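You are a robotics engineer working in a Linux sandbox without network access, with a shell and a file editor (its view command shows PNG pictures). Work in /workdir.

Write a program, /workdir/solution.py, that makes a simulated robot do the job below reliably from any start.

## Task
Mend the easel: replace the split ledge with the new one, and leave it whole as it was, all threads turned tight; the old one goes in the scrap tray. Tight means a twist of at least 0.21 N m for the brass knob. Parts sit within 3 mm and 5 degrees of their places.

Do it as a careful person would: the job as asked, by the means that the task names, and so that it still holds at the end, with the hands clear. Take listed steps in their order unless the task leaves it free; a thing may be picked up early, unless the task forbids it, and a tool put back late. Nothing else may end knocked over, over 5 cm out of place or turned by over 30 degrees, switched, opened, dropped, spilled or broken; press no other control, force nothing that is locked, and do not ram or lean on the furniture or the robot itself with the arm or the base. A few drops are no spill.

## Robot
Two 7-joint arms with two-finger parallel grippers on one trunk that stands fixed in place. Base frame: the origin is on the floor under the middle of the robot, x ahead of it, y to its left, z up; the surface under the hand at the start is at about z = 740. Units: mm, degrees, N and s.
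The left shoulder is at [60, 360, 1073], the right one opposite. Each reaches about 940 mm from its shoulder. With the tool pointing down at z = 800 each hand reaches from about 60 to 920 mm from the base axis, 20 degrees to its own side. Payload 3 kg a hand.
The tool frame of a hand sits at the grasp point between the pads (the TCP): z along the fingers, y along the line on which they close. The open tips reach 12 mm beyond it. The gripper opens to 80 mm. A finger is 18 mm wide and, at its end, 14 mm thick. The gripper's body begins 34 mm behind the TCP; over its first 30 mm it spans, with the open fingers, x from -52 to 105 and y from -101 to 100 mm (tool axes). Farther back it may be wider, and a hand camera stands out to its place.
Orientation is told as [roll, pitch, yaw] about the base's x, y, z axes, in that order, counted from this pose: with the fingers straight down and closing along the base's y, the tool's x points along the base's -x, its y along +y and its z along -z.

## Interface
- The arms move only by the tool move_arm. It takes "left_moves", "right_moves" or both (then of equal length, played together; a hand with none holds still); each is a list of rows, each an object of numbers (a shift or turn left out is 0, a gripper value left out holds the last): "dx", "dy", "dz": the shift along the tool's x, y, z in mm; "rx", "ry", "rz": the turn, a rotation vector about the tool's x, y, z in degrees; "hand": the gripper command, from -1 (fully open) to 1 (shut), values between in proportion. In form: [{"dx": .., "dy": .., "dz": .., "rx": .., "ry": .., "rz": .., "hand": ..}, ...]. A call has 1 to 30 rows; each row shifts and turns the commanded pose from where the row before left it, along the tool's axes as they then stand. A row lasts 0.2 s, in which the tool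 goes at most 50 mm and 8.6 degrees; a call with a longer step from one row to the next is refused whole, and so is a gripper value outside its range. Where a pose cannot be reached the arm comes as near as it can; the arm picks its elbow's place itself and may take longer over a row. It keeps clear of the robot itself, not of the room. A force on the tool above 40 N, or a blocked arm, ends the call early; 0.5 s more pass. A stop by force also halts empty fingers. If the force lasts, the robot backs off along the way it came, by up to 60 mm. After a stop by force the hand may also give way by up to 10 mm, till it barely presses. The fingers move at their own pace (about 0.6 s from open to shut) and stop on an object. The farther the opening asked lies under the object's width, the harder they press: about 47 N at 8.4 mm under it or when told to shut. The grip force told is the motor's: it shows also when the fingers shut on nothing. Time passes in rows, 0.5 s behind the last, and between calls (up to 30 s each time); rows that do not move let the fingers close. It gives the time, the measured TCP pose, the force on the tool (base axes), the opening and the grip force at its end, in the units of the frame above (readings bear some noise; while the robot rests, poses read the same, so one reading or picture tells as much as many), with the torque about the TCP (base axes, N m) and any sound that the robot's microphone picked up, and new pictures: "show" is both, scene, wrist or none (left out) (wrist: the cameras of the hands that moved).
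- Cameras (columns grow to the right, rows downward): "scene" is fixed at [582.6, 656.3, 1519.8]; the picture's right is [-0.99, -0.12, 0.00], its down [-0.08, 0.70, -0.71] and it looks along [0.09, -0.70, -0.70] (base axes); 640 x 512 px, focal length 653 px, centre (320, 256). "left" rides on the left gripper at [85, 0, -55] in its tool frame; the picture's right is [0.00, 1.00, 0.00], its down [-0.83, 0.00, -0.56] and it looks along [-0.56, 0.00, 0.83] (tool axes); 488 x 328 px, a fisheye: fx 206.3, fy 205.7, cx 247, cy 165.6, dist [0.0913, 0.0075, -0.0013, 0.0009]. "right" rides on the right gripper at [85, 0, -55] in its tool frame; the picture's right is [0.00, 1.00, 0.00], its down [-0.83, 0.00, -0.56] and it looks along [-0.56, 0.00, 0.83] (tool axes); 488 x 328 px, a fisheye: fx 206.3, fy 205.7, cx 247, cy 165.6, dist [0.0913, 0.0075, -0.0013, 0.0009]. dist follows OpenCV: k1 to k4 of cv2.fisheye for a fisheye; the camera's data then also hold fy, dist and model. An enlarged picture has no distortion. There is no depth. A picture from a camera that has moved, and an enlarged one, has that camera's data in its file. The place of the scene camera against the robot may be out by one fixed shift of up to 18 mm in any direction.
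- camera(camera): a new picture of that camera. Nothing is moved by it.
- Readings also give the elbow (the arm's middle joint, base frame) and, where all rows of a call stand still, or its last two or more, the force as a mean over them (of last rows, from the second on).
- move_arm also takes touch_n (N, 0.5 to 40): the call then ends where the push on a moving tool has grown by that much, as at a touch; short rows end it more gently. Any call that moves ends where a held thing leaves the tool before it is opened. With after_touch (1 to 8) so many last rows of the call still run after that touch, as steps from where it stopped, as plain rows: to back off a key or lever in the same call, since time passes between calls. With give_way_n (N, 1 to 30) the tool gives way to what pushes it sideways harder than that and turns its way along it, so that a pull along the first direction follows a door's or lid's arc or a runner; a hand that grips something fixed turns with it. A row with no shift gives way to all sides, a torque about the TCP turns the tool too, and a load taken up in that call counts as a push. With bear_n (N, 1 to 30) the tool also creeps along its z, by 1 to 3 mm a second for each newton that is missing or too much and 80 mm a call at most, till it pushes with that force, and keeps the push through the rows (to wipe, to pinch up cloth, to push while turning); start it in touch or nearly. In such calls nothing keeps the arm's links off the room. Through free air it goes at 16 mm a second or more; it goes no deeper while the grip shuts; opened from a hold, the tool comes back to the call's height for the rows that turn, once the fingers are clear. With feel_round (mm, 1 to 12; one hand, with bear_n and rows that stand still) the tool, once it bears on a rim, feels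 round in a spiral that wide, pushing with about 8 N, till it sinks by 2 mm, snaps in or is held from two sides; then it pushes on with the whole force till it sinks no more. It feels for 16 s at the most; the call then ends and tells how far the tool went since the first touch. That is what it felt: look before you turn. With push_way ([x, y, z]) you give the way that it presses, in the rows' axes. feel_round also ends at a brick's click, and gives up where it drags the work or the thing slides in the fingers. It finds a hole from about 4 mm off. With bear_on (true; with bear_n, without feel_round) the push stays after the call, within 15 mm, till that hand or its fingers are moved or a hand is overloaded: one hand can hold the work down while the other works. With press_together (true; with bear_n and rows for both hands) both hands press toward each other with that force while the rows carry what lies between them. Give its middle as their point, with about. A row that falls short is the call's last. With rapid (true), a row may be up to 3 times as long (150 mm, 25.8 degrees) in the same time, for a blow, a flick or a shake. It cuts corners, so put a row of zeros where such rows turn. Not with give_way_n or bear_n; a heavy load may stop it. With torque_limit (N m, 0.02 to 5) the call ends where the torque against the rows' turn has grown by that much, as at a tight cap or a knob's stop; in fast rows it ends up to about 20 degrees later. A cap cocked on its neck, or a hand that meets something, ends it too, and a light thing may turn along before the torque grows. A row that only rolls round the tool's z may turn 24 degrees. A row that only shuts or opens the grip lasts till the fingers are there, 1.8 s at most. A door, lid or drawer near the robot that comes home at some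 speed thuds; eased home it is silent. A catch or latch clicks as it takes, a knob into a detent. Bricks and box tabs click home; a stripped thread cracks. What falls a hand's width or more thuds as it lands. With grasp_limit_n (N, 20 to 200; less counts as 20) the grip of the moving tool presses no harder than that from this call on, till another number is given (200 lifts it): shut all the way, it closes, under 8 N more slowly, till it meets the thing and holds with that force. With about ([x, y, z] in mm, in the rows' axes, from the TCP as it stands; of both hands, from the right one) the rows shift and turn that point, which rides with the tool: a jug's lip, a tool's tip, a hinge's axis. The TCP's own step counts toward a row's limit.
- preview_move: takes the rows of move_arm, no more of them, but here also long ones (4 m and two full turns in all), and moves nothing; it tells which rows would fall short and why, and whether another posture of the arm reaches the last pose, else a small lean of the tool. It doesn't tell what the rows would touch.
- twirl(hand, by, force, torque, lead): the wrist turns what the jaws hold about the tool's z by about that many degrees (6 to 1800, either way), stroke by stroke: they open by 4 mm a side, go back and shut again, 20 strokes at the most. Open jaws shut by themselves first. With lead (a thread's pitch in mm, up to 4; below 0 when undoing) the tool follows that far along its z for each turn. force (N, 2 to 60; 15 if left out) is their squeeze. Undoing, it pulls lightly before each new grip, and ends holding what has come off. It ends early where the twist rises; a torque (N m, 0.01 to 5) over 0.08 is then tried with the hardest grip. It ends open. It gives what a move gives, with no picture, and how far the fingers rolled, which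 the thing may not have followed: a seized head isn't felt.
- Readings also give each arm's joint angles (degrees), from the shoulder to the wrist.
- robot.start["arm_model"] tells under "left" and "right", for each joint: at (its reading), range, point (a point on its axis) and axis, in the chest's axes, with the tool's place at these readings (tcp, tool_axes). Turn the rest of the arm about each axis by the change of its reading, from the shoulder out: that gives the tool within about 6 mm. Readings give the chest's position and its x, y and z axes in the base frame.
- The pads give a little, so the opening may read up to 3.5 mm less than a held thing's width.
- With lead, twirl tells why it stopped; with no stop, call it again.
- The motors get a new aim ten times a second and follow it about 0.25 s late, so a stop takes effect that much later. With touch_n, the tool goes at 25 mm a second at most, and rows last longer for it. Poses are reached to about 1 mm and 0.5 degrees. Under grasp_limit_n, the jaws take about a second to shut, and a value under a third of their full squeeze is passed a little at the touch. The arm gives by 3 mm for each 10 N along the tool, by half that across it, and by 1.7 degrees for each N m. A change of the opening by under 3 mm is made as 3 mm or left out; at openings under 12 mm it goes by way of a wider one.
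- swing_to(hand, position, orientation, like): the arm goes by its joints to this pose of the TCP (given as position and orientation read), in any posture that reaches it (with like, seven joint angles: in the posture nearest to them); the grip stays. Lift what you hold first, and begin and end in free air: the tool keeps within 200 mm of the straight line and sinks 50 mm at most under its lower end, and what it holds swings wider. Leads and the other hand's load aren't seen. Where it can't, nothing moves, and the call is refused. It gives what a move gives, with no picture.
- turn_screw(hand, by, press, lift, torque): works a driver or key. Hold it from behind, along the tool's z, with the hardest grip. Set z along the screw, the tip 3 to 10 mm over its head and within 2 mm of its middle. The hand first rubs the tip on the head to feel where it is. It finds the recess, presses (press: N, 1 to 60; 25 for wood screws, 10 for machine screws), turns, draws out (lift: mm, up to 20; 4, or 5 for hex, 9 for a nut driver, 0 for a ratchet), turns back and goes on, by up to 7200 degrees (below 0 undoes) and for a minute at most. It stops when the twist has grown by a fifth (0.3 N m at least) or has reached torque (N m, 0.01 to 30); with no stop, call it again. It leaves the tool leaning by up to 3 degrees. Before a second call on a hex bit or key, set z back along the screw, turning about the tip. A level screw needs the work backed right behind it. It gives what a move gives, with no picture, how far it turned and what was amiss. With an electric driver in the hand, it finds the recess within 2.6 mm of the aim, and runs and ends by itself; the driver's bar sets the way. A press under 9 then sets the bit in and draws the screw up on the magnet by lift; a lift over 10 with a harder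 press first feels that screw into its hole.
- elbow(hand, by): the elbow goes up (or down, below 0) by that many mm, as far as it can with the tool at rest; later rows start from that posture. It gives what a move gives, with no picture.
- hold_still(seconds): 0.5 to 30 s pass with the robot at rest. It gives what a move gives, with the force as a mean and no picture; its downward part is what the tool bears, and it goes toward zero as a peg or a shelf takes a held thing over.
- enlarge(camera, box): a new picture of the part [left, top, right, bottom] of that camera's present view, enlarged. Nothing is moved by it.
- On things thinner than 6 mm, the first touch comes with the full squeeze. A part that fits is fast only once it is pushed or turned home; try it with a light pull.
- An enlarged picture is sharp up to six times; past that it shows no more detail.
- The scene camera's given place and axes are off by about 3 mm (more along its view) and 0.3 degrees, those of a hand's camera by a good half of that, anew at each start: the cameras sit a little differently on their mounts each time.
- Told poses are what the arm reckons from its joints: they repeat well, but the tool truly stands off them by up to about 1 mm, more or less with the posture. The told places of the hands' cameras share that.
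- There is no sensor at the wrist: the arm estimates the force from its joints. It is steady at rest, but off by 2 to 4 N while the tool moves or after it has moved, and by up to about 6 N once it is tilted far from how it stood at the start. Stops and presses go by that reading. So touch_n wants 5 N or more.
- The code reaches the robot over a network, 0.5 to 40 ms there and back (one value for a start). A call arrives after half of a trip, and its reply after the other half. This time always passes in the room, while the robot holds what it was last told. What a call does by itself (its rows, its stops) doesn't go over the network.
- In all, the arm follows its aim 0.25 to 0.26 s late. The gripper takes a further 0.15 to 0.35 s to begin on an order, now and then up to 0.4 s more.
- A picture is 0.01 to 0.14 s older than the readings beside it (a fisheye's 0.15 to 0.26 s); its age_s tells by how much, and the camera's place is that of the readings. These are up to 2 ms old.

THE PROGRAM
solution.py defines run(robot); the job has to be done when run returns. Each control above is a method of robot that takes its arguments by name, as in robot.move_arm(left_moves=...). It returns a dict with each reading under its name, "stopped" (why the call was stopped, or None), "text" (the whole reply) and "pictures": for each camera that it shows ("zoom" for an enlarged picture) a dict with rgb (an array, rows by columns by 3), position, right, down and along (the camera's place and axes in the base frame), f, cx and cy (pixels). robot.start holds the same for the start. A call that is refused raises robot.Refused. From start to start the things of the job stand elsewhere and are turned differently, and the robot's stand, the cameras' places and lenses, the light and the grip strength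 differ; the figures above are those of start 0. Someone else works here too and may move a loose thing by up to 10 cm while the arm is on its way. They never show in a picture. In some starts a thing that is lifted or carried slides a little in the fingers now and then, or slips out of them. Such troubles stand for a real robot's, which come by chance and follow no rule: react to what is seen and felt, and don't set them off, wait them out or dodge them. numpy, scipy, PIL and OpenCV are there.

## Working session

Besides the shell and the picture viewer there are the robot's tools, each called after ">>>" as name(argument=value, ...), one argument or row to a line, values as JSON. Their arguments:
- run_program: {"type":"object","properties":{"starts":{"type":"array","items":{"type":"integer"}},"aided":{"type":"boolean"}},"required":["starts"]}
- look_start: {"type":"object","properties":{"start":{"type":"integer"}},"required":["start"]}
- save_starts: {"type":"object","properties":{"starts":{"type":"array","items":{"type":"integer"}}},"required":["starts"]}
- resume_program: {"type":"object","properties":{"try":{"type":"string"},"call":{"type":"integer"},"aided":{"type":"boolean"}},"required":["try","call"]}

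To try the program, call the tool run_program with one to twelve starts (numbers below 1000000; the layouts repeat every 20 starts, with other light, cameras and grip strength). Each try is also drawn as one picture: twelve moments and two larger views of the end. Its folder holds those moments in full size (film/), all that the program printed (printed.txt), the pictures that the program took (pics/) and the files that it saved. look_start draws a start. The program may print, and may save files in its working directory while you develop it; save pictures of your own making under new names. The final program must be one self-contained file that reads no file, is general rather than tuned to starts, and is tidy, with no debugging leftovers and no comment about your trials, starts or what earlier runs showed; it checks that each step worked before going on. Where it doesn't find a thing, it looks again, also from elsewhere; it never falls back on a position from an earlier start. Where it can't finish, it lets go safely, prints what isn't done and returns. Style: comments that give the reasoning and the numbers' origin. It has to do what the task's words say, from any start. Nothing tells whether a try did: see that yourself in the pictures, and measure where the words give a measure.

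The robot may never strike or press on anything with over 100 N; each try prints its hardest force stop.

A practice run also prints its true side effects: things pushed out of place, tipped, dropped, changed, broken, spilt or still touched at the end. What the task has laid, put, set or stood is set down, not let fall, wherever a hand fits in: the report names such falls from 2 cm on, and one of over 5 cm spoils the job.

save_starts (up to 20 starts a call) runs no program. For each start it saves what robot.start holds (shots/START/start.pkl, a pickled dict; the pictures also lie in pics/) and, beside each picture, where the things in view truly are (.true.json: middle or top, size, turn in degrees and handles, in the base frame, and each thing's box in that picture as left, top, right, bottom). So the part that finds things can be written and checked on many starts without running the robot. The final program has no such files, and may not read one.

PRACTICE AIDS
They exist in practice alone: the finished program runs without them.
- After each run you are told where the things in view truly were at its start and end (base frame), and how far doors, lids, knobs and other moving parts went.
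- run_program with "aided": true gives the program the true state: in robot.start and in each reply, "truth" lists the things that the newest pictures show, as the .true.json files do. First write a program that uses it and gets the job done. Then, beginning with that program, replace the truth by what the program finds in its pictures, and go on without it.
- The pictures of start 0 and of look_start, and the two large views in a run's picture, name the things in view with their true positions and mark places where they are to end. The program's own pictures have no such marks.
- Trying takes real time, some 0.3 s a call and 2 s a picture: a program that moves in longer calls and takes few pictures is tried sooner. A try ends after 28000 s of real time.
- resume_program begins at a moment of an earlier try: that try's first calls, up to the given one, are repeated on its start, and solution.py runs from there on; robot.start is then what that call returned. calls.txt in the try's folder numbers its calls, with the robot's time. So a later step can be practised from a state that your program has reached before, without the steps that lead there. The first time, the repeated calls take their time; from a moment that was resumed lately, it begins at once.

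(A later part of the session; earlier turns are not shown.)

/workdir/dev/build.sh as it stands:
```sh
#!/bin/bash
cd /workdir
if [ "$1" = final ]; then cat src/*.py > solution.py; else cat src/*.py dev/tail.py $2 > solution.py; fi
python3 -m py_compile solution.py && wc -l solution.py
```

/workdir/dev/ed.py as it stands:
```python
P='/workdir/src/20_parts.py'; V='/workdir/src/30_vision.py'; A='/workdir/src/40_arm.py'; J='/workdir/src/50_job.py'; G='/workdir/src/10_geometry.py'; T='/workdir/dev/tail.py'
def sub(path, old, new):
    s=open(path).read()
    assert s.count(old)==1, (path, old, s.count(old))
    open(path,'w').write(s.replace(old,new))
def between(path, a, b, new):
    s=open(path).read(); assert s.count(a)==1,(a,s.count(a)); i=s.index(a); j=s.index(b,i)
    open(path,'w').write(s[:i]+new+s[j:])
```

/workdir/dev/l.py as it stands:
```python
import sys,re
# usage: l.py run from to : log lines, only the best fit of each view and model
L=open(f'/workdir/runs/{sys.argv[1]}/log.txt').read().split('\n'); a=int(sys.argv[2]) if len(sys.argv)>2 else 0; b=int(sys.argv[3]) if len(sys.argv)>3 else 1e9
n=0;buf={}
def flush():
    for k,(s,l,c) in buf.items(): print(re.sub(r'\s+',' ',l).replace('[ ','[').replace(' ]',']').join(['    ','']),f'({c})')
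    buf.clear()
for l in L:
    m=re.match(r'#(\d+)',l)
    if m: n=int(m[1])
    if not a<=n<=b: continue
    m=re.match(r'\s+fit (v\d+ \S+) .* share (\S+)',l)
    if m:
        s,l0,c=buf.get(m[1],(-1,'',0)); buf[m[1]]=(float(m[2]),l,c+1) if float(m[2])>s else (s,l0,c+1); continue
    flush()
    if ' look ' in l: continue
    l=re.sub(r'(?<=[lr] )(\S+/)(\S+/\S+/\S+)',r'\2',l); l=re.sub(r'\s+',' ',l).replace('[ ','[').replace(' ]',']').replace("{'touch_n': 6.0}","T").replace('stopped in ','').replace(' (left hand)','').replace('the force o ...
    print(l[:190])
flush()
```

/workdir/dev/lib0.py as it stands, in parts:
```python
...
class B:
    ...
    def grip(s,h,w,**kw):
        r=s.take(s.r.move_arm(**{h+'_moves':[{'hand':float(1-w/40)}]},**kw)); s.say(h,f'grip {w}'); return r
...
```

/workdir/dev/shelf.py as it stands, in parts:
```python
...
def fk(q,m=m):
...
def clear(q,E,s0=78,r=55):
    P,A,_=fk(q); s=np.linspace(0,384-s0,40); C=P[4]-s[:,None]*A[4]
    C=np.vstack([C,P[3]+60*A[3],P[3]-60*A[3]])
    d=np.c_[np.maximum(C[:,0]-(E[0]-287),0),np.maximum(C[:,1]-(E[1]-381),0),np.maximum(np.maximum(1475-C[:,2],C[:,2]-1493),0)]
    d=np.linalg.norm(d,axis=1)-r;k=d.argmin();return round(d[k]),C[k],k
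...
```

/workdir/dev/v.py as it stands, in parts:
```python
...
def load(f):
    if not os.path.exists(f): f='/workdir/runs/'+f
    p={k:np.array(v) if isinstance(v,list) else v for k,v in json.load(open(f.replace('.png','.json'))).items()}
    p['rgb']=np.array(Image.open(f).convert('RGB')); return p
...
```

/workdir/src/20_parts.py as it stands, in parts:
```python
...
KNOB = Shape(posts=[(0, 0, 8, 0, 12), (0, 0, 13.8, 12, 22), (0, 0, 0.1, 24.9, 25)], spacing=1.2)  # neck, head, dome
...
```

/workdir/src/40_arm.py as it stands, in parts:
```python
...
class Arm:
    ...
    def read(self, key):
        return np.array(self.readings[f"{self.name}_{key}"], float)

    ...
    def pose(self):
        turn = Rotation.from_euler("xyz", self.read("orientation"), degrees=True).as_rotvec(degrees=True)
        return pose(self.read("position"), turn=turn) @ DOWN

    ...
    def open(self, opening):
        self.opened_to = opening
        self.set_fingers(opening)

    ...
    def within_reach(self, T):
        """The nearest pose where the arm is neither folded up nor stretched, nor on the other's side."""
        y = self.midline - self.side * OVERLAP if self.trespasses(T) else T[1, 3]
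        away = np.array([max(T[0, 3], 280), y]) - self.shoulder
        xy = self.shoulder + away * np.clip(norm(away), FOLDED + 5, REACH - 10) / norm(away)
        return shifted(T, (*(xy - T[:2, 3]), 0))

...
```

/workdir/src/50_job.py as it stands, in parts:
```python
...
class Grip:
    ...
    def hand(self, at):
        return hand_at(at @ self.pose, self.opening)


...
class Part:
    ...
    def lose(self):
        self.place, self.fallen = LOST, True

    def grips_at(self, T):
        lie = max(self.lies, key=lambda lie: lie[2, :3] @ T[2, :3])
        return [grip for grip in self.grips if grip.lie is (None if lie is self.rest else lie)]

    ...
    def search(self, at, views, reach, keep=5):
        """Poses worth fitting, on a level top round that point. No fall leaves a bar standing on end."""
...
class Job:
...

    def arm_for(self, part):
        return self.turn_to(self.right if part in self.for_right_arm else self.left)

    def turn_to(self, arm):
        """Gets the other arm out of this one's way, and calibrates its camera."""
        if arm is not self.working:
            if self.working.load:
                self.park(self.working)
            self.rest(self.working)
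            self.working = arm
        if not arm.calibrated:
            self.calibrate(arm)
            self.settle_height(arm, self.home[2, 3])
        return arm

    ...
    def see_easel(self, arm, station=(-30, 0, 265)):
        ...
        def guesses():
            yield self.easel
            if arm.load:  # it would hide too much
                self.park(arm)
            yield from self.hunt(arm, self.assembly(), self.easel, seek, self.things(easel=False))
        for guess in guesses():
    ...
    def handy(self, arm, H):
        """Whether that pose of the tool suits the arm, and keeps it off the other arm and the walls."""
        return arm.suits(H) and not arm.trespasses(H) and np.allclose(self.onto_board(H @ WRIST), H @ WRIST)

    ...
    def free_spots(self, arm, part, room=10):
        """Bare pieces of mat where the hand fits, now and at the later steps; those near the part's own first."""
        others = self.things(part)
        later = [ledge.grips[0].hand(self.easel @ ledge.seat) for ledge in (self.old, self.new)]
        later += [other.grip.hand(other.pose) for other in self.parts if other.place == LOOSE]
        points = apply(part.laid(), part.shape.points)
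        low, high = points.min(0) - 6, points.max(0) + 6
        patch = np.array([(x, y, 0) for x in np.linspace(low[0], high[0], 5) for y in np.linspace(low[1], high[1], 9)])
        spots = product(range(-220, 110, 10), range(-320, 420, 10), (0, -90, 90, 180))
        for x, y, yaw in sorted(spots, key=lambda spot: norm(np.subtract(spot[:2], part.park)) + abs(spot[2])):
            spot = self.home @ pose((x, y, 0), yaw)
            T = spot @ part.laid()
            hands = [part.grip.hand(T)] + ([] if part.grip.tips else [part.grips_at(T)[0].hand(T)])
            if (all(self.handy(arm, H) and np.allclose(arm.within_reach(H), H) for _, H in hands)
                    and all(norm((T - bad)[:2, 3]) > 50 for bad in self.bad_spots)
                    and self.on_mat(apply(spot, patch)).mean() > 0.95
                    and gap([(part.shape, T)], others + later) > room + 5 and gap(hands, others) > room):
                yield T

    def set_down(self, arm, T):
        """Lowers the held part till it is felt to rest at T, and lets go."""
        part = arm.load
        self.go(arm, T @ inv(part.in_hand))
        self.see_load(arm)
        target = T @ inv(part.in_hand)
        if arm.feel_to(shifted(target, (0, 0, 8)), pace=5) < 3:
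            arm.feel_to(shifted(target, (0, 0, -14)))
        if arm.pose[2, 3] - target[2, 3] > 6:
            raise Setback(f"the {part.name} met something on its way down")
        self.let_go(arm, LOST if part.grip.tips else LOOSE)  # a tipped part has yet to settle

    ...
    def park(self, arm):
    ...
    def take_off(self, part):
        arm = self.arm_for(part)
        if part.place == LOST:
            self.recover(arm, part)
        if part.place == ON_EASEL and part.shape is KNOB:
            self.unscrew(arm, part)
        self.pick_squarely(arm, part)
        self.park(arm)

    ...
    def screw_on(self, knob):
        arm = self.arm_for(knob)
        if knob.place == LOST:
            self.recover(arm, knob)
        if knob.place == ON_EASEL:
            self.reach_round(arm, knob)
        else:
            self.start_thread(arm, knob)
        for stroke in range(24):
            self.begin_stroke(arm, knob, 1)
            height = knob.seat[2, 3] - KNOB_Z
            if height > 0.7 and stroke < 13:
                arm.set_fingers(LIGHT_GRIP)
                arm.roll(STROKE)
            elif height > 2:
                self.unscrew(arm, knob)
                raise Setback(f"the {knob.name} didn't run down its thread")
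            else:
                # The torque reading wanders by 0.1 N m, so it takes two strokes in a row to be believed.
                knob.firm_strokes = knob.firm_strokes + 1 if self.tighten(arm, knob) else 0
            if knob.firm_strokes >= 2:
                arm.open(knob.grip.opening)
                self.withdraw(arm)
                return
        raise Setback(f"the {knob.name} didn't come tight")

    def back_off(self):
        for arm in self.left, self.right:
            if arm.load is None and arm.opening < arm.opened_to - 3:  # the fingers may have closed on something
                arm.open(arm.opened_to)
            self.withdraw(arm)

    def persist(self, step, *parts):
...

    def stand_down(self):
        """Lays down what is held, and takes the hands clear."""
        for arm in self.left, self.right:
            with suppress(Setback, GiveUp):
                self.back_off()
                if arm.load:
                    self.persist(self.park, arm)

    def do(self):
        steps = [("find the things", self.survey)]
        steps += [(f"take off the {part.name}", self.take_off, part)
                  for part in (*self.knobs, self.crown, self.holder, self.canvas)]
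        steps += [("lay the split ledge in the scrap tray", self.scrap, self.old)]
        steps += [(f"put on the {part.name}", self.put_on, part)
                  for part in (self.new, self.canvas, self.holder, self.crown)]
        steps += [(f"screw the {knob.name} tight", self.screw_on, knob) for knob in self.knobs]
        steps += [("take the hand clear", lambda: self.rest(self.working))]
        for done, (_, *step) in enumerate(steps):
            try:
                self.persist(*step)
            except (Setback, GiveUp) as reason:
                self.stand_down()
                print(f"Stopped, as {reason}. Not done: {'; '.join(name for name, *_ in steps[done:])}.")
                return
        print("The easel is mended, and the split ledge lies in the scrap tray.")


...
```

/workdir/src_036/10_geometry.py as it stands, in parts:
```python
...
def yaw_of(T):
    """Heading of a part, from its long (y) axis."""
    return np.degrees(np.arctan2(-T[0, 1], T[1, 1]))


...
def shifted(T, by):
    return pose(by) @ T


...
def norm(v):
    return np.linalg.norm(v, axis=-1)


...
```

```bash
cd /workdir && cat dev/shelf2.py | head -40; python3 - <<'EOF'
import re,glob,numpy as np
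ES=[(672,35),(672,35),(572,35),(672,35),(722,-15),(472,-15),(572,-15),(522,35),(672,35),(522,35),(572,-15),(722,35),(622,35),(672,-15),(522,35),(572,35),(522,35),(622,35),(622,-15),(622,35)]
rows=[]
for f in sorted(glob.glob('/workdir/runs/02[7-9]*/log.txt')+glob.glob('/workdir/runs/03*/log.txt')):
    s=int(re.search(r'start(\d+)',f).group(1)); E=ES[s%20]; worst=(1e9,)
    for l in open(f):
        m=re.search(r' el\[([^\]]*)\]',l)
        if m:
            e=np.array(m.group(1).split(),float)
            d=np.linalg.norm([max(e[0]-(E[0]-287),0),max(e[1]-(E[1]-381),0),max(1475-e[2],0)])
            if d<worst[0]: worst=(round(d),e.round().tolist(),l.split()[0],l.split()[3][-40:], 'BLOCK' if 'blocked' in l or 'leant' in l else '')
    rows.append((worst,f.split('/')[-2],E))
for r in sorted(rows,key=lambda r:r[0][0])[:22]: print(r)
EOF
```

```text
from shelf import *
DOWN=np.diag([-1.,1,-1])
def goal(yaw): return Rot.from_euler('z',yaw,degrees=True).as_matrix()@DOWN
def step(q,at,R):
    for _ in range(4):
        P,A,Rq=fk(q); J=np.vstack([np.cross(A,P[7]-P[:7]).T,300*A.T])
        e=np.r_[at-P[7],300*Rot.from_matrix(R@Rq.T).as_rotvec()]
        q=q+np.degrees(np.linalg.pinv(J)@e)
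    return q
def move(q,at,yaw0,yaw,E,n=14):
    a=fk(q)[0][7];worst=1e9
    for t in np.linspace(0,1,n)[1:]:
        q=step(q,a+t*(np.array(at)-a),goal(yaw0+t*(yaw-yaw0)));worst=min(worst,clear(q,E)[0])
    return q,worst
def swing(q,like):
    P,A,R=fk(q);at=P[7]
    for _ in range(60):
        P,A,Rq=fk(q); J=np.vstack([np.cross(A,P[7]-P[:7]).T,300*A.T]);n=np.linalg.svd(J)[2][-1]
        q=step(q+n*np.clip(n@(like-q),-4,4),at,R)
    return q
ES=[(672,35),(672,35),(572,35),(672,35),(722,-15),(472,-15),(572,-15),(522,35),(672,35),(522,35),(572,-15),(722,35),(622,35),(672,-15),(522,35),(572,35),(522,35),(622,35),(622,-15),(622,35)]
if __name__=='__main__':
    print('unblocked',clear([42.0,-8.4,-14.3,140.2,-2.3,48.1,-60.6],(572,35)),clear([34.3,-1.5,-21.4,152.2,-1.6,29.1,-75.8],(572,35)))
    q=np.array([48.0,17.7,-10.6,106.9,3.5,55.4,-54.5]); print('check',move(q,(472,-144,994),90,90,(572,35)),'blocked',move(q,(477,-172,1042),90,90,(572,35)))
    for s in range(20):
        E=ES[s];q0=np.array(pickle.load(open(f'/workdir/shots/{s}/start.pkl','rb'))['right_joint angles']);out=[]
        a=fk(q0)[0][7]
        q0,w1=move(q0,(a[0],a[1],1020),0,0,E);q0,w2=move(q0,(E[0]-100,E[1]-300,1020),0,90,E);q0,w3=move(q0,(E[0]-100,E[1]-300,889),90,90,E)
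        q0,w4=move(q0,(E[0]-100,E[1]-300,975),90,90,E);q0,w5=move(q0,(E[0],E[1],1020),90,90,E)
        for q3 in (None,25,-60,-90):
            q=q0.copy()
            if q3 is not None: like=q.copy();like[0]+=q[2]-q3;like[2]=q3;q=swing(q,like)
            qs=q.copy();W=[]
            for x,y,z in (-20,-8,245),(-100,-180,245),(-100,-180,140),(-100,-235,30),(-100,-300,140):
                q,w=move(q,(E[0]+x,E[1]+y,749+z),90,90,E);W.append(w)
            out.append(f'{q3}: {min(W)} {qs[:3]}->{q[:3]}')
        print(s,E,'first',w1,w2,w3,w4,w5,'|',' | '.join(out))
((76, [77.0, -367.0, 1399.0], '#409', 'ew/hover/go_to_look/go/travel/_move/move', ''), '029_start2', (572, 35))
((76, [49.0, -342.0, 1399.0], '#327', 'ew/hover/go_to_look/go/travel/_move/move', ''), '029_start7', (522, 35))
((77, [36.0, -342.0, 1398.0], '#321', '/find_tray/overview/hover/go/travel/move', ''), '027_start27', (522, 35))
((77, [54.0, -395.0, 1398.0], '#321', '/find_tray/overview/hover/go/travel/move', ''), '027_start36', (522, 35))
((77, [86.0, -351.0, 1398.0], '#571', 'r/go_to_look/go/travel/move/_play/_call2', ''), '034_start115', (572, 35))
((77, [35.0, -341.0, 1398.0], '#350', 'overview/hover/go_to_look/go/travel/move', ''), '035_start114', (522, 35))
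((77, [35.0, -341.0, 1398.0], '#354', 'overview/hover/go_to_look/go/travel/move', ''), '036_start114', (522, 35))
((77, [38.0, -345.0, 1398.0], '#349', 'overview/hover/go_to_look/go/travel/move', ''), '036_start14', (522, 35))
((77, [92.0, -362.0, 1398.0], '#341', 'overview/hover/go_to_look/go/travel/move', ''), '036_start2', (572, 35))
((79, [68.0, -328.0, 1398.0], '#639', 'm/go_to_look/go/travel/move/_play/_call2', ''), '034_start114', (522, 35))
((81, [112.0, -337.0, 1395.0], '#320', '/find_tray/overview/hover/go/travel/move', ''), '027_start39', (622, 35))
((82, [58.0, -363.0, 1400.0], '#330', 'ew/hover/go_to_look/go/travel/_move/move', ''), '029_start10', (572, -15))
((82, [122.0, -386.0, 1393.0], '#652', 'overview/hover/go_to_look/go/travel/move', ''), '038_start7', (522, 35))
((83, [109.0, -328.0, 1394.0], '#512', 'r/go_to_look/go/travel/move/_play/_call2', ''), '034_start112', (622, 35))
((84, [24.0, -321.0, 1395.0], '#328', 'ew/hover/go_to_look/go/travel/_move/move', ''), '029_start9', (522, 35))
((84, [57.0, -358.0, 1400.0], '#543', 'r/go_to_look/go/travel/move/_play/_call2', ''), '034_start110', (572, -15))
((84, [124.0, -331.0, 1392.0], '#548', 'r/go_to_look/go/travel/move/_play/_call2', ''), '034_start117', (622, 35))
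((85, [127.0, -333.0, 1391.0], '#329', 'overview/hover/go_to_look/go/travel/move', ''), '035_start117', (622, 35))
((86, [9.0, -322.0, 1393.0], '#1', 'survey/rise/move', ''), '027_start21', (672, 35))
((86, [120.0, -323.0, 1392.0], '#331', 'ew/hover/go_to_look/go/travel/_move/move', ''), '029_start12', (622, 35))
((87, [19.0, -357.0, 1397.0], '#1', 'survey/rise/move', ''), '027_start24', (722, -15))
((87, [19.0, -357.0, 1397.0], '#1', 'survey/rise/_move/move', ''), '029_start24', (722, -15))
```

```bash
cd /workdir && cat dev/shelf.py; sed -n 650,656p runs/038_start7/calls.txt | cut -c1-300; ls runs/038_start7/pics | head -5
```

```text
import pickle,numpy as np,sys
from scipy.spatial.transform import Rotation as Rot
from scipy.optimize import least_squares
np.set_printoptions(precision=0,suppress=True,linewidth=170)
m=pickle.load(open('/workdir/shots/1/start.pkl','rb'))['arm_model']['right']
def fk(q,m=m):
    R=np.eye(3);t=np.zeros(3);pts=[];ax=[]
    for i in range(7):
        p=np.array(m['point'][i]);a=np.array(m['axis'][i]);a=a/np.linalg.norm(a)
        pts.append(R@p+t);ax.append(R@a)
        r=Rot.from_rotvec(a*np.radians(q[i]-m['at'][i])).as_matrix()
        t=R@(p-r@p)+t;R=R@r
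    pts.append(R@np.array(m['tcp'])+t)
    return np.array(pts)+[0,0,1073],np.array(ax),R@np.array(m['tool_axes']).T
def clear(q,E,s0=78,r=55):
    P,A,_=fk(q); s=np.linspace(0,384-s0,40); C=P[4]-s[:,None]*A[4]
    C=np.vstack([C,P[3]+60*A[3],P[3]-60*A[3]])
    d=np.c_[np.maximum(C[:,0]-(E[0]-287),0),np.maximum(C[:,1]-(E[1]-381),0),np.maximum(np.maximum(1475-C[:,2],C[:,2]-1493),0)]
    d=np.linalg.norm(d,axis=1)-r;k=d.argmin();return round(d[k]),C[k],k
def ik(at,q1,q0=None):
    def f(x):
        P,A,R=fk([q1,*x,0]);return np.r_[P[7]-at,100*R[:2,2]]
    b=np.degrees(np.arctan2(at[1]+360,at[0]-60))
    r=least_squares(f,q0 or [0,b-q1,120,0,60]);return [q1,*r.x,0]
if __name__=='__main__':
    for q in ([-2.0,-34.1,18.6,138.9,10.7,74.3,-27.3],[0.4,-24.4,9.9,144.1,5.1,60.0,-83.2],[-15.9,-30.4,16.8,142.6,9.5,67.0,-79.2],[-9.4,-28.3,9.5,145.9,5.2,62.2,-93.4],[-7.5,-7.3,16.3,128.1,2.9,58.8,-83.0],[-9.7,-8.9,17.7,129.6,3.0,58.5,-83.5]):
        print(clear(q,(672,35)))
    print('start 2');
    for q1 in (10,20,30,40,50,60): print(q1,clear(ik((477,-172,1042),q1),(572,35)))
    for s in range(20):
        d=pickle.load(open(f'/workdir/shots/{s}/start.pkl','rb'))
        E=[(672,35),(672,35),(572,35),(672,35),(722,-15),(472,-15),(572,-15),(522,35),(672,35),(522,35),(572,-15),(722,35),(622,35),(672,-15),(522,35),(572,35),(522,35),(622,35),(622,-15),(622,35)][s]
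        print(s,clear(d['right_joint angles'],E),end='; ')
    print()
    for ex in (472,522,572,672,722):
        for dy,z in ((-220,1049),(-220,950),(-220,870),(-235,780),(-300,889),(-140,990),(0,1020)):
            at=(ex-100,35+dy,z);print(ex,dy,z,[(q1,clear(ik(at,q1),(ex,35))[0]) for q1 in (-40,-20,0,20,40,60)])
650 1293.4 s move_arm
651 1294.6 s move_arm
652 1296.6 s move_arm
653 1297.5 s move_arm
654 1299.9 s move_arm
655 1301.0 s move_arm
656 1301.0 s enlarge
000_left.json
000_left.png
000_right.json
000_right.png
000_scene.json
```

```bash
cd /workdir/dev && cat > shelf5.py <<'EOF'
from shelf2 import *
import re,glob
def solve(at,el,q0):
    def f(x):
        P,A,R=fk([*x,0]);return np.r_[P[7]-at,100*R[:2,2],P[3]-el, 0.01*(x-q0)]
    r=least_squares(f,q0);return r.x,np.abs(r.fun[:8]).max()
pat=sys.argv[1:]
for f in sorted(sum((glob.glob(f'/workdir/runs/{p}/log.txt') for p in pat),[])):
    s=int(re.search(r'start(\d+)',f).group(1)); E=ES[s%20]; out=[]
    q=np.array(pickle.load(open(f'/workdir/shots/{s%20}/start.pkl','rb'))['right_joint angles'][:6])
    for l in open(f):
        m=re.search(r' el\[([^\]]*)\]',l)
        if m:
            e=np.array(m.group(1).split(),float); at=np.array(re.search(r' \[([^\]]*)\] \[',l).group(1).split(),float)
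            if e[2]<1340: continue
            q,err=solve(at,e,q)
            out.append((clear([*q,0],E)[0],l.split()[0],at.round().astype(int).tolist(),e.round().astype(int).tolist(),round(err),'BLOCK' if 'blocked' in l or 'leant' in l else ''))
    out.sort(); print(f.split('/')[-2],E,*out[:2])
EOF
python3 shelf5.py '038*' '037*' '036*' '027*' '024_start16'
```

```text
024_start16 (522, 35)
027_start20 (672, 35) (17, '#1', [394, -118, 1020], [-5, -316, 1390], 0, '') (33, '#342', [566, -204, 992], [153, -338, 1385], 0, '')
027_start21 (672, 35) (17, '#1', [438, -208, 1020], [9, -322, 1393], 0, '') (34, '#321', [568, -200, 992], [155, -337, 1385], 0, '')
027_start23 (672, 35) (36, '#331', [568, -201, 991], [155, -334, 1384], 0, '') (42, '#332', [569, -201, 964], [169, -333, 1380], 0, '')
027_start24 (722, -15) (20, '#1', [436, -212, 1020], [19, -357, 1397], 0, '') (48, '#338', [618, -255, 990], [187, -342, 1373], 0, '')
027_start25 (472, -15) (17, '#1', [513, -292, 1020], [73, -331, 1398], 0, '') (20, '#340', [361, -258, 850], [85, -327, 1397], 0, '')
027_start27 (522, 35) (16, '#1', [393, -119, 1020], [-1, -324, 1392], 0, '') (17, '#321', [418, -200, 963], [36, -342, 1398], 0, '')
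027_start28 (672, 35) (16, '#1', [459, -156, 1020], [34, -287, 1390], 0, '') (30, '#321', [568, -203, 990], [160, -349, 1384], 0, '')
027_start30 (572, -15) (17, '#318', [464, -252, 991], [46, -330, 1398], 0, '') (17, '#319', [464, -251, 964], [63, -331, 1398], 0, '')
027_start33 (672, -15) (33, '#322', [570, -252, 992], [147, -343, 1387], 0, '') (37, '#323', [568, -252, 965], [160, -344, 1384], 1, '')
027_start34 (522, 35) (15, '#329', [419, -201, 964], [21, -310, 1393], 1, '') (16, '#1', [450, -184, 1020], [19, -295, 1390], 0, '')
027_start36 (522, 35) (16, '#320', [415, -202, 990], [41, -405, 1396], 0, '') (17, '#321', [416, -202, 965], [54, -395, 1398], 0, '')
027_start39 (622, 35) (24, '#320', [518, -203, 990], [112, -337, 1395], 0, '') (28, '#321', [517, -202, 965], [126, -335, 1392], 0, '')
036_start108 (672, 35) (17, '#1', [453, -175, 1020], [19, -281, 1387], 0, '')
036_start114 (522, 35) (17, '#1', [390, -128, 1020], [-9, -324, 1390], 0, '') (17, '#354', [419, -202, 964], [35, -341, 1398], 0, '')
036_start119 (622, 35) (16, '#1', [455, -169, 1020], [24, -284, 1389], 0, '') (26, '#349', [517, -200, 965], [124, -325, 1391], 0, '')
036_start14 (522, 35) (17, '#349', [420, -202, 965], [38, -345, 1398], 1, '') (22, '#347', [459, -97, 990], [96, -322, 1395], 0, '')
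036_start16 (522, 35) (16, '#330', [414, -202, 965], [15, -308, 1392], 0, '') (17, '#1', [444, -195, 1019], [9, -291, 1388], 0, '')
036_start2 (572, 35) (24, '#341', [468, -201, 964], [92, -362, 1398], 0, '') (32, '#339', [508, -97, 990], [135, -315, 1388], 0, '')
036_start24 (722, -15) (20, '#1', [436, -212, 1020], [19, -357, 1397], 0, '') (55, '#357', [618, -252, 964], [200, -345, 1368], 0, '')
036_start4 (722, -15) (21, '#1', [515, -194, 1020], [94, -329, 1396], 0, '') (56, '#342', [616, -252, 964], [200, -354, 1368], 0, '')
037_start11 (722, 35) (21, '#1', [448, -185, 1020], [9, -272, 1383], 0, '') (52, '#329', [621, -203, 966], [226, -391, 1352], 1, '')
037_start5 (472, -15) (17, '#1', [474, -240, 1020], [42, -331, 1398], 0, '') (17, '#337', [405, -147, 992], [24, -341, 1397], 0, '')
038_start17 (622, 35) (16, '#1', [446, -188, 1020], [17, -301, 1391], 0, '') (45, '#304', [659, -265, 987], [222, -348, 1356], 0, '')
038_start7 (522, 35) (17, '#654', [418, -194, 963], [90, -452, 1385], 0, 'BLOCK') (18, '#652', [450, -108, 991], [122, -386, 1393], 0, '')
```

```bash
cd /workdir/dev && cat > e24.py <<'EOF'
from ed import *
between(J, """    def arm_for(self, part):
""", """    def turn_to(self, arm):
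""", """    def owner(self, part):
        return self.right if part in self.for_right_arm else self.left

""")
s=open(J).read()
s=s.replace("self.arm_for(part)","self.turn_to(self.owner(part))").replace("self.arm_for(knob)","self.turn_to(self.owner(knob))")
open(J,'w').write(s)
sub(J, """            if self.working.load:
                self.park(self.working)
""", """            self.park(self.working)
""")
sub(J, """            if arm.load:  # it would hide too much
                self.park(arm)
""", """            self.park(arm)  # a load would hide too much
""")
sub(J, """        part = arm.load
        spot = next(self.free_spots(arm, part), None)
""", """        part = arm.load
        if part is None:
            return
        spot = next(self.free_spots(arm, part), None)
""")
sub(J, """            hands = [part.grip.hand(T)] + ([] if part.grip.tips else [part.grips_at(T)[0].hand(T)])
            if (all(self.handy(arm, H) and np.allclose(arm.within_reach(H), H) for _, H in hands)
""", """            hands = [part.grip.hand(T)] + ([] if part.grip.tips else [part.grips_at(T)[0].hand(T)])
            users = zip((arm, self.owner(part)), hands)
            if (all(self.handy(user, H) and np.allclose(user.within_reach(H), H) for user, (_, H) in users)
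""")
between(J, """    def stand_down(self):
""", """    def do(self):
""", '''    def stand_down(self):
        """Lays down what is held, if need be where it came from, and takes the hands clear."""
        arm = self.working
        with suppress(Setback, GiveUp):
            self.back_off()
            self.persist(self.park, arm)
        with suppress(Setback):
            if arm.load:
                self.set_down(arm, arm.load.pose)

''')
EOF
python3 e24.py && awk 'length>120' ../src/*.py; sed -i 's/self.arm_for(part)/self.turn_to(self.owner(part))/' x_*.py; cat > x_far.py <<'EOF'


# test harness: lays a part on the other arm's side of the board, and loses it
def _plant(self, part, xy):
    keep = part.park
    owner = self.turn_to(self.left)
    part.park = (-110, 0)
    self.persist(self.pick, owner, part); self.persist(self.park, owner)
    self.turn_to(self.right); self.persist(self.pick, self.right, part)
    self.set_down(self.right, self.home @ pose((*xy, 0), 0 if part.shape is not KNOB else yaw_of(part.pose)) @ part.rest)
    part.park = keep
    part.pose = shifted(part.pose, (0, 40, 100)); part.lose()
    print('PLANTED', part.name, '#', _S['n'])
_take0 = Job.take_off
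def _take(self, part):
    _take0(self, part)
    if part in (self.knobs[0], self.holder) and not getattr(part, 'planted', False):
        part.planted = True
        _plant(self, part, (-110, -85) if part is self.knobs[0] else (30, -200))
        _take0(self, part)
Job.take_off = _take
EOF
cd .. && dev/build.sh dev dev/x_far.py
```

```text
1833 solution.py
```

>>> run_program(
  starts=[10,12],
  aided=true,
)

```text
start 10: the program ran to its end; ended at 756 s after 446 calls; force stops 0; side effects: none; picture: runs/039_start10/film.png
truly, at the start (base frame, mm): new ledge middle [674.0, 201.0, 760.0], turned -80.0 degrees; little canvas middle [553.0, -15.0, 844.0], turned -90.0 degrees; canvas holder middle [561.0, -15.0, 892.0], turned -90.0 degrees; crown bar middle [572.0, -15.0, 927.0], turned -90.0 degrees; brass knob middle [572.0, 40.0, 945.0], turned -90.0 degrees; brass knob middle [572.0, -70.0, 945.0], turned -90.0 degrees; split ledge middle [561.0, -15.0, 796.0], turned -90.0 degrees; easel scrap top [467.0, -250.0, 753.0], turned -90.0 degrees; scrap tray middle [467.0, -250.0, 763.0], turned -90.0 degrees; easel foot middle [567.0, -15.0, 845.0], turned -90.0 degrees; repair job board middle [527.0, -15.0, 744.0], turned -90.0 degrees
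truly, at the end (base frame, mm): new ledge middle [674.0, 202.0, 760.0], turned -80.0 degrees; little canvas middle [554.0, -14.0, 844.0], turned -90.0 degrees; canvas holder middle [502.0, 166.0, 756.0], turned -90.0 degrees; crown bar middle [412.0, 146.0, 755.0], turned -90.0 degrees; brass knob middle [422.0, -14.0, 761.0], turned 122.0 degrees; brass knob middle [522.0, 365.0, 761.0], turned -5.0 degrees; split ledge middle [562.0, -15.0, 796.0], turned -90.0 degrees; easel scrap top [467.0, -250.0, 753.0], turned -90.0 degrees; easel foot middle [568.0, -15.0, 845.0], turned -90.0 degrees; repair job board middle [527.0, -15.0, 744.0], turned -90.0 degrees; scrap tray middle [467.0, -250.0, 763.0], turned -90.0 degrees; leaflet middle [880.0, -55.0, 873.0], turned -97.0 degrees
rec new ledge 1 0.71 loo [101, 217, 12] [-0.0, -0.0, 1.0] #33
Trying again: the left knob met something on its way down.
Trying again: the canvas holder lay on the other arm's side.
Trying again: the right arm fell short of its aim.
Trying again: the right arm fell short of its aim.
Trying again: the right arm fell short of its aim.
Trying again: the right arm fell short of its aim.
Trying again: the right arm fell short of its aim.
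Trying again: the left arm fell short of its aim.
Trying again: the left arm fell short of its aim.
Trying again: the left arm fell short of its aim.
Trying again: the left arm fell short of its aim.
Trying again: the left arm fell short of its aim.
Stopped, as the left arm fell short of its aim. Not done: take off the canvas; lay the split ledge in the scrap tray; put on the new ledge; put on the canvas; put on the canvas holder; put on the crown bar; screw the left knob tight; screw the right knob tight; take the hand clear.
real 654 cpu 79 calls 446 offs None

start 12: the program ran to its end; ended at 771 s after 439 calls; force stops 0; side effects: none; picture: runs/039_start12/film.png
truly, at the start (base frame, mm): new ledge middle [708.0, 229.0, 760.0], turned -152.0 degrees; little canvas middle [603.0, 35.0, 844.0], turned -90.0 degrees; canvas holder middle [611.0, 35.0, 892.0], turned -90.0 degrees; crown bar middle [622.0, 35.0, 927.0], turned -90.0 degrees; brass knob middle [622.0, 90.0, 945.0], turned -90.0 degrees; brass knob middle [622.0, -20.0, 945.0], turned -90.0 degrees; split ledge middle [611.0, 35.0, 796.0], turned -90.0 degrees; easel scrap top [517.0, -200.0, 753.0], turned -90.0 degrees
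truly, at the end (base frame, mm): new ledge middle [708.0, 229.0, 760.0], turned -152.0 degrees; little canvas middle [602.0, 37.0, 844.0], turned -89.0 degrees; canvas holder middle [552.0, 235.0, 756.0], turned -90.0 degrees; crown bar middle [462.0, 196.0, 755.0], turned -90.0 degrees; brass knob middle [472.0, 36.0, 761.0], turned 118.0 degrees; brass knob middle [573.0, 416.0, 761.0], turned -10.0 degrees; split ledge middle [610.0, 36.0, 796.0], turned -89.0 degrees; easel scrap top [517.0, -200.0, 753.0], turned -90.0 degrees; repair job board middle [577.0, 35.0, 744.0], turned -90.0 degrees; easel foot middle [616.0, 35.0, 845.0], turned -89.0 degrees; scrap tray middle [517.0, -200.0, 763.0], turned -90.0 degrees; leaflet middle [961.0, 58.0, 873.0], turned -91.0 degrees
rec new ledge 1 0.68 loo [85, 194, 11] [-0.0, -0.0, 1.0] #33
Trying again: the left knob met something on its way down.
Trying again: the canvas holder lay on the other arm's side.
Trying again: the right arm fell short of its aim.
Trying again: the right arm fell short of its aim.
Trying again: the right arm fell short of its aim.
Trying again: the right arm fell short of its aim.
Trying again: the right arm fell short of its aim.
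Trying again: the left arm fell short of its aim.
Trying again: the left arm fell short of its aim.
Trying again: the left arm fell short of its aim.
Trying again: the left arm fell short of its aim.
Stopped, as the left arm fell short of its aim. Not done: take off the canvas holder; take off the canvas; lay the split ledge in the scrap tray; put on the new ledge; put on the canvas; put on the canvas holder; put on the crown bar; screw the left knob tight; screw the right knob tight; take the hand clear.
real 678 cpu 85 calls 439 offs None
```

```bash
cd /workdir && python3 dev/l.py 039_start10 0 2000 | grep -v "fit\|ends" | tail -75 | head -56 | cut -c1-230; python3 dev/l.py 039_start10 0 2000 | grep -v "fit\|ends" | grep -B8 -m1 "met something" | cut -c1-200
```

```text
#393 660s r go/travel/move [612.5 -313.2 975.8] [0.1 0.1 89.9] F[0.9 -0.6 -0.9] Tz -0.13 w45.9 g0.1 q7 -86 el[184. -345.1 1375.1] 
#394 666s r go/travel/move [507.3 55.3 975.4] [0. -0.1 -90.2] F[2.3 -0.9 -0.4] Tz -0.18 w45.9 g0.1 q7 118 el[128. -183.1 1339.] 
#395 667s r go/travel/move [505.6 53.3 953.9] [0. -0.1 -90.2] F[0. 0.7 -1.] Tz -0.08 w45.9 g0.0 q7 117 el[130.1 -176.2 1334.] 
== park right
#397 668s r go/travel/move [505.5 53.6 975.2] [0. -0.1 -90.2] F[1.3 -0.6 -1.6] Tz -0.21 w45.9 g0.0 q7 119 el[128. -186. 1340.8] 
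#398 673s r go/travel/move [612.8 -313.3 974.5] [-0.1 -0.4 89.9] F[1.8 2. -0.9] Tz -0.01 w45.9 g0.2 q7 -93 el[181.8 -311. 1371.9] 
#399 674s r go/travel/move [613.5 -314.5 889.2] [0.1 0.2 89.8] F[0.6 -0.6 -1.5] Tz -0.08 w45.9 g0.1 q7 -99 el[223.3 -278.8 1344.1] 
#400 676s l go/travel/move [505.2 165. 843.7] [0.2 -0.1 -89.8] F[0.9 -1. -0.6] Tz 0.09 w66.3 g0.0 q7 -59 
#402 677s l reach_round/open/set_fingers [505.5 165.2 843.7] [0.1 -0.2 -89.8] F[0.7 -1.1 -0.7] Tz 0.09 w66.3 g0.1 q7 -59 
#403 678s l go/travel/move [505.7 166.1 818.8] [-9.1 0.2 -89.9] F[-0.1 -0.6 -0.3] Tz 0.16 w66.3 g0.1 q7 -64 
#404 681s l reach_round/feel_to/move T [505.2 166.9 778.4] [-9.1 0.2 -90.4] F[1.4 -0.5 0.6] Tz 0.18 w66.3 g0.1 q7 -62 
#405 683s l reach_round/feel_to/move T [505.6 165.5 770.5] [-9.5 0. -89.9] F[0.9 0.1 1.] Tz 0.19 w66.3 g0.0 q7 -62 
#407 684s l pick/reach_round/move T [505.4 166.2 769.9] [-9. 0.2 -90.4] F[1.6 -0.3 0.4] Tz 0.14 w66.3 g0.0 q7 -62 
#408 686s l pick/clasp/set_fingers [505.6 166.2 770.] [-9.2 0.6 -90.4] F[1.3 0. 0.8] Tz 0.12 w47.1 g40.5 q7 -61 
#409 687s l withdraw/rise/move [505.4 167. 820.6] [-9.1 0.6 -90.4] F[1. 0. -0.7] Tz -0.05 w47.1 g41.0 q7 -64 
== park left
#410 698s l go/travel/move [506.1 165.9 820.6] [-9.4 -0.1 -89.9] F[0.2 -0.1 -0.5] Tz 0.0 w47.1 g41.4 q7 -64 
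== see_load left
 in hand [0.19 0.79 0.49] [0. -0.85 0.]
#412 701s l set_down/feel_to/move T [504.6 166.7 778.6] [-9.8 0.9 -90.4] F[0.6 -1.2 0.8] Tz 0.1 w47.1 g40.9 q7 -62 
#413 703s l set_down/feel_to/move T [505. 165.6 769.9] [-9.6 0.6 -90.1] F[0.4 -1. 1.9] Tz 0.15 w47.1 g40.8 q7 -61 STOP row 9: touch; the commanded pose now li 
#414 704s l set_down/feel_to/move T [504.3 166.6 770.] [-9.2 0.7 -90.] F[0.8 -1.4 1.6] Tz 0.14 w47.1 g41.2 q7 -61 STOP row 4: touch; the commanded pose now li 
#415 705s l let_go/open/set_fingers [504.3 166.6 770.] [-9.2 0.7 -90.] F[0.2 -1.3 1.2] Tz 0.09 w66.3 g0.1 q7 -61 
#416 707s l withdraw/rise/move [504.1 166.7 819.] [-9.2 0.7 -90.] F[0.7 -0.8 -0.7] Tz -0.06 w66.3 g0.1 q7 -63 
#417 708s r go/travel/move [612.7 -315. 975.7] [0.1 0.2 89.8] F[2.5 -1.9 -2.] Tz -0.24 w45.9 g0.0 q7 -91 el[180.9 -315. 1372.8] 
#418 713s r go/travel/move [522.3 -5.2 975.2] [0. -0.1 -60.5] F[0.6 -0.6 -2.6] Tz -0.11 w45.9 g0.1 q7 87 el[140.9 -223.1 1357.9] 
#419 713s r go/travel/move [522.4 -5.5 975.2] [0. -0.1 -60.4] F[0.9 -0.8 -2.8] Tz -0.11 w45.9 g0.2 q7 87 el[140.9 -223.1 1357.9] 
#420 714s r go/travel/move [522.4 -5.5 975.2] [0. -0.1 -60.4] F[0.8 -0.7 -2.6] Tz -0.1 w45.9 g0.0 q7 87 el[140.9 -223.1 1357.9] 
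#421 715s r go/travel/move [522.4 -5.5 975.2] [0. -0.1 -60.4] F[0.7 -0.7 -2.6] Tz -0.1 w45.9 g0.1 q7 87 el[140.9 -223.1 1357.9] 
#422 716s r go/travel/move [522.4 -5.5 975.2] [0. -0.1 -60.4] F[0.8 -0.7 -2.8] Tz -0.09 w45.9 g0.1 q7 87 el[140.9 -223.1 1357.9] 
== take_off canvas holder
#423 717s l go/travel/move [504.8 166.5 839.8] [-0.2 0.1 -89.9] F[0.9 -0.7 -1.1] Tz -0.06 w66.3 g0.1 q7 -59 
#425 718s l reach_round/open/set_fingers [504.8 166.5 839.7] [-0.3 0.1 -89.9] F[0.9 -0.7 -1.2] Tz -0.06 w66.3 g0.1 q7 -59 
#426 719s l go/travel/move [505.5 166.2 818.4] [-8.8 0.3 -90.] F[1.4 -1.3 1.1] Tz 0.13 w66.3 g0.2 q7 -63 
#427 722s l reach_round/feel_to/move T [504.6 167.1 778.3] [-9.2 0.1 -89.5] F[0.9 -0.4 0.6] Tz 0.22 w66.3 g0.1 q7 -62 
#428 724s l reach_round/feel_to/move T [504.9 167.4 770.2] [-9.2 0.1 -90.] F[0.4 -0.5 1.] Tz 0.19 w66.3 g0.1 q7 -62 
#430 725s l pick/reach_round/move T [505.6 166.5 770.3] [-9.2 0.1 -89.5] F[0.1 -0.4 0.9] Tz 0.13 w66.3 g0.1 q7 -61 
#431 726s l pick/clasp/set_fingers [505.5 166.6 769.6] [-9.3 0.1 -89.5] F[-0.1 -0.4 0.5] Tz 0.1 w47.1 g40.6 q7 -61 
#432 728s l withdraw/rise/move [505.1 166.3 820.6] [-9.2 0. -89.5] F[0.6 -1.2 -1.1] Tz -0.17 w47.1 g41.1 q7 -63 
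== park left
#433 738s l go/travel/move [505.2 166.4 819.9] [-9.2 0. -90.] F[0.4 -1.3 -1.2] Tz -0.17 w47.1 g40.8 q7 -64 
== see_load left
 in hand [0.35 0.96 -0.62] [-0. -0.07 0.]
#435 741s l set_down/feel_to/move T [504.8 165.8 777.3] [-9.7 -0.1 -90.5] F[-0.3 -0.3 0.9] Tz 0.16 w47.1 g41.1 q7 -62 
#436 743s l set_down/feel_to/move T [504.4 166.1 769.5] [-9.8 0.2 -90.] F[-0.1 -0.3 1.3] Tz 0.12 w47.1 g41.3 q7 -62 STOP row 7: touch; the commanded pose now li 
#437 744s l set_down/feel_to/move T [504.5 166.1 769.6] [-9.4 0.3 -90.] F[0.6 -0.3 1.3] Tz 0.14 w47.1 g41.0 q7 -61 STOP row 4: touch; the commanded pose now li 
#438 745s l let_go/open/set_fingers [504.4 166.1 769.6] [-9.4 0.3 -90.] F[0.1 -0.5 1.] Tz 0.11 w66.3 g0.0 q7 -61 
#439 747s l withdraw/rise/move [504.1 166.6 818.7] [-9.4 0.3 -90.] F[0.7 -1.4 0.2] Tz -0.12 w66.3 g0.0 q7 -63 
== take_off canvas
#440 750s l go/travel/move [503.6 166.6 978.9] [-9.4 0.3 -90.] F[0.7 -1.5 -0.5] Tz -0.09 w66.3 g0.0 q7 -58 
#441 752s l go/travel/move [527.7 92.1 991.8] [-4.6 -2.5 -92.2] F[-7.8 31.6 1.6] Tz -1.47 w66.3 g0.0 q7 -23 
!! take_off Setback('the left arm fell short of its aim')
['left_joint angles: [-48.3, 66.8, 95.9, 118.6, -61.6, 83.4, -22.7]', 'left hand out of reach, approached as far as the arm can: row 4 (row 4: the arm would meet the other arm; short by 17.0
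== take_off canvas
#442 753s l go/travel/move [527.8 92.1 992.] [-4.6 -2.7 -92.3] F[-7.3 31.1 1.5] Tz -1.46 w66.3 g0.1 q7 -23 
!! take_off Setback('the left arm fell short of its aim')
```

```bash
cd /workdir && cat > dev/x_far.py <<'EOF'


# test harness: lays a part on the other arm's side of the board, and loses it
def _plant(self, part, xy):
    owner = self.turn_to(self.left)
    self.persist(self.pick, owner, part); self.set_down(owner, self.home @ pose((-150, 0, 0)) @ part.rest)
    self.turn_to(self.right); self.persist(self.pick, self.right, part)
    self.set_down(self.right, self.home @ pose((*xy, 0), 0 if part.shape is not KNOB else yaw_of(part.pose)) @ part.rest)
    part.pose = shifted(part.pose, (0, 40, 100)); part.lose()
    print('PLANTED', part.name, '#', _S['n'])
_take0 = Job.take_off
def _take(self, part):
    _take0(self, part)
    if part in (self.knobs[0], self.holder) and not getattr(part, 'planted', False):
        part.planted = True
        _plant(self, part, (40, -210) if part is self.knobs[0] else (30, -200))
        self.persist(_take0, self, part)
Job.take_off = _take
EOF
dev/build.sh dev dev/x_far.py
```

```text
1830 solution.py
```

>>> run_program(
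  starts=[10,9],
  aided=true,
)

```text
start 10: the program ran to its end; ended at 1147 s after 549 calls; force stops 0; side effects: none; picture: runs/040_start10/film.png
truly, at the start (base frame, mm): new ledge middle [674.0, 201.0, 760.0], turned -80.0 degrees; little canvas middle [553.0, -15.0, 844.0], turned -90.0 degrees; canvas holder middle [561.0, -15.0, 892.0], turned -90.0 degrees; crown bar middle [572.0, -15.0, 927.0], turned -90.0 degrees; brass knob middle [572.0, 40.0, 945.0], turned -90.0 degrees; brass knob middle [572.0, -70.0, 945.0], turned -90.0 degrees; split ledge middle [561.0, -15.0, 796.0], turned -90.0 degrees; easel scrap top [467.0, -250.0, 753.0], turned -90.0 degrees; scrap tray middle [467.0, -250.0, 763.0], turned -90.0 degrees; easel foot middle [567.0, -15.0, 845.0], turned -90.0 degrees; repair job board middle [527.0, -15.0, 744.0], turned -90.0 degrees
truly, at the end (base frame, mm): new ledge middle [674.0, 202.0, 760.0], turned -80.0 degrees; little canvas middle [553.0, -13.0, 844.0], turned -91.0 degrees; canvas holder middle [591.0, -213.0, 756.0], turned -90.0 degrees; crown bar middle [413.0, 146.0, 755.0], turned -90.0 degrees; brass knob middle [583.0, 365.0, 761.0], turned 168.0 degrees; brass knob middle [503.0, 367.0, 761.0], turned 180.0 degrees; split ledge middle [561.0, -14.0, 796.0], turned -91.0 degrees; easel scrap top [467.0, -250.0, 753.0], turned -90.0 degrees; scrap tray middle [467.0, -250.0, 763.0], turned -90.0 degrees; easel foot middle [567.0, -14.0, 845.0], turned -91.0 degrees; repair job board middle [527.0, -15.0, 744.0], turned -90.0 degrees; leaflet middle [880.0, -55.0, 873.0], turned -97.0 degrees; shirt tray middle [822.0, 505.0, 785.0], turned -90.0 degrees; yellow shirt middle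 [824.0, 509.0, 776.0], its own corners (two of the hem, then the upper outer ends) [[719.0, 494.0, 746.0], [807.0, 469.0, 746.0], [893.0, 448.0, 752.0], [753.0, 565.0, 745.0]], the middle of its top edge [925.0, 560.0, 752.0], 21% lying open
rec new ledge 1 0.71 loo [102, 216, 12] [-0.0, 0.0, 1.0] #33
PLANTED left knob # 191
rec left knob 2 0.88 loo [42, -208, 11] [0.0, 0.0, 1.0] #206
Trying again: the right arm stopped: stopped in row 7 (right hand): the arm was blocked (forearm on something outside); the commanded pose is now the measured one.
PLANTED canvas holder # 460
rec canvas holder 7 0.81 loo [23, -199, 8] [-0.2, 0.0, 1.0] #511
Stopped, as there is no room to lay down the canvas holder. Not done: take off the canvas holder; take off the canvas; lay the split ledge in the scrap tray; put on the new ledge; put on the canvas; put on the canvas holder; put on the crown bar; screw the left knob tight; screw the right knob tight; take the hand clear.
real 1123 cpu 305 calls 549 offs [inf]

start 9: the program ran to its end; ended at 1643 s after 1024 calls; force stops 0; side effects: none; picture: runs/040_start9/film.png
truly, at the start (base frame, mm): new ledge middle [623.0, 250.0, 760.0], turned -45.0 degrees; little canvas middle [503.0, 35.0, 844.0], turned -90.0 degrees; canvas holder middle [511.0, 35.0, 892.0], turned -90.0 degrees; crown bar middle [522.0, 35.0, 927.0], turned -90.0 degrees; brass knob middle [522.0, 90.0, 945.0], turned -90.0 degrees; brass knob middle [522.0, -20.0, 945.0], turned -90.0 degrees; split ledge middle [511.0, 35.0, 796.0], turned -90.0 degrees; easel scrap top [417.0, -200.0, 753.0], turned -90.0 degrees; scrap tray middle [417.0, -200.0, 763.0], turned -90.0 degrees; easel foot middle [517.0, 35.0, 845.0], turned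 -90.0 degrees; repair job board middle [477.0, 35.0, 744.0], turned -90.0 degrees
truly, at the end (base frame, mm): new ledge middle [509.0, 41.0, 796.0], turned -92.0 degrees; little canvas middle [501.0, 43.0, 844.0], turned -92.0 degrees; canvas holder middle [509.0, 41.0, 892.0], turned -92.0 degrees; crown bar middle [519.0, 40.0, 927.0], turned -92.0 degrees; brass knob middle [521.0, 95.0, 945.0], turned 91.0 degrees; brass knob middle [517.0, -15.0, 945.0], turned 144.0 degrees; split ledge middle [420.0, -199.0, 764.0], turned -90.0 degrees; easel scrap top [417.0, -199.0, 753.0], turned -90.0 degrees; scrap tray middle [417.0, -199.0, 763.0], turned -90.0 degrees; easel foot middle [514.0, 40.0, 845.0], turned -92.0 degrees; shirt tray middle [772.0, 555.0, 785.0], turned -90.0 degrees; yellow shirt middle [774.0, 559.0, 776.0], its own corners (two of the hem, then the upper outer ends) [[669.0, 544.0, 746.0], [758.0, 519.0, 746.0], [843.0, 498.0, 752.0], [703.0, 615.0, 745.0]], the middle of its top edge [875.0, 609.0, 752.0], 21% lying open; repair job board middle [477.0, 36.0, 744.0], turned -90.0 degrees; leaflet middle [857.0, -35.0, 873.0], turned -104.0 degrees
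rec new ledge 1 0.65 loo [101, 215, 12] [0.0, 0.0, 1.0] #33
PLANTED left knob # 189
rec left knob 2 0.8 loo [33, -211, 12] [0.0, 0.0, 1.0] #204
Trying again: the right arm stopped: stopped in row 8 (right hand): the arm was blocked (forearm on something outside); the commanded pose is now the measured one.
Trying again: the right arm stopped: stopped in row 6 (right hand): the arm was blocked (forearm on something outside); the commanded pose is now the measured one.
twist -0.02(24) 0.23(24) 0.31(8)
twist -0.00(24) 0.15(24) 0.37(8) 0.29(8)
The easel is mended, and the split ledge lies in the scrap tray.
real 1486 cpu 106 calls 1024 offs [0.4, 2.0, 0.7, 0.2]
```

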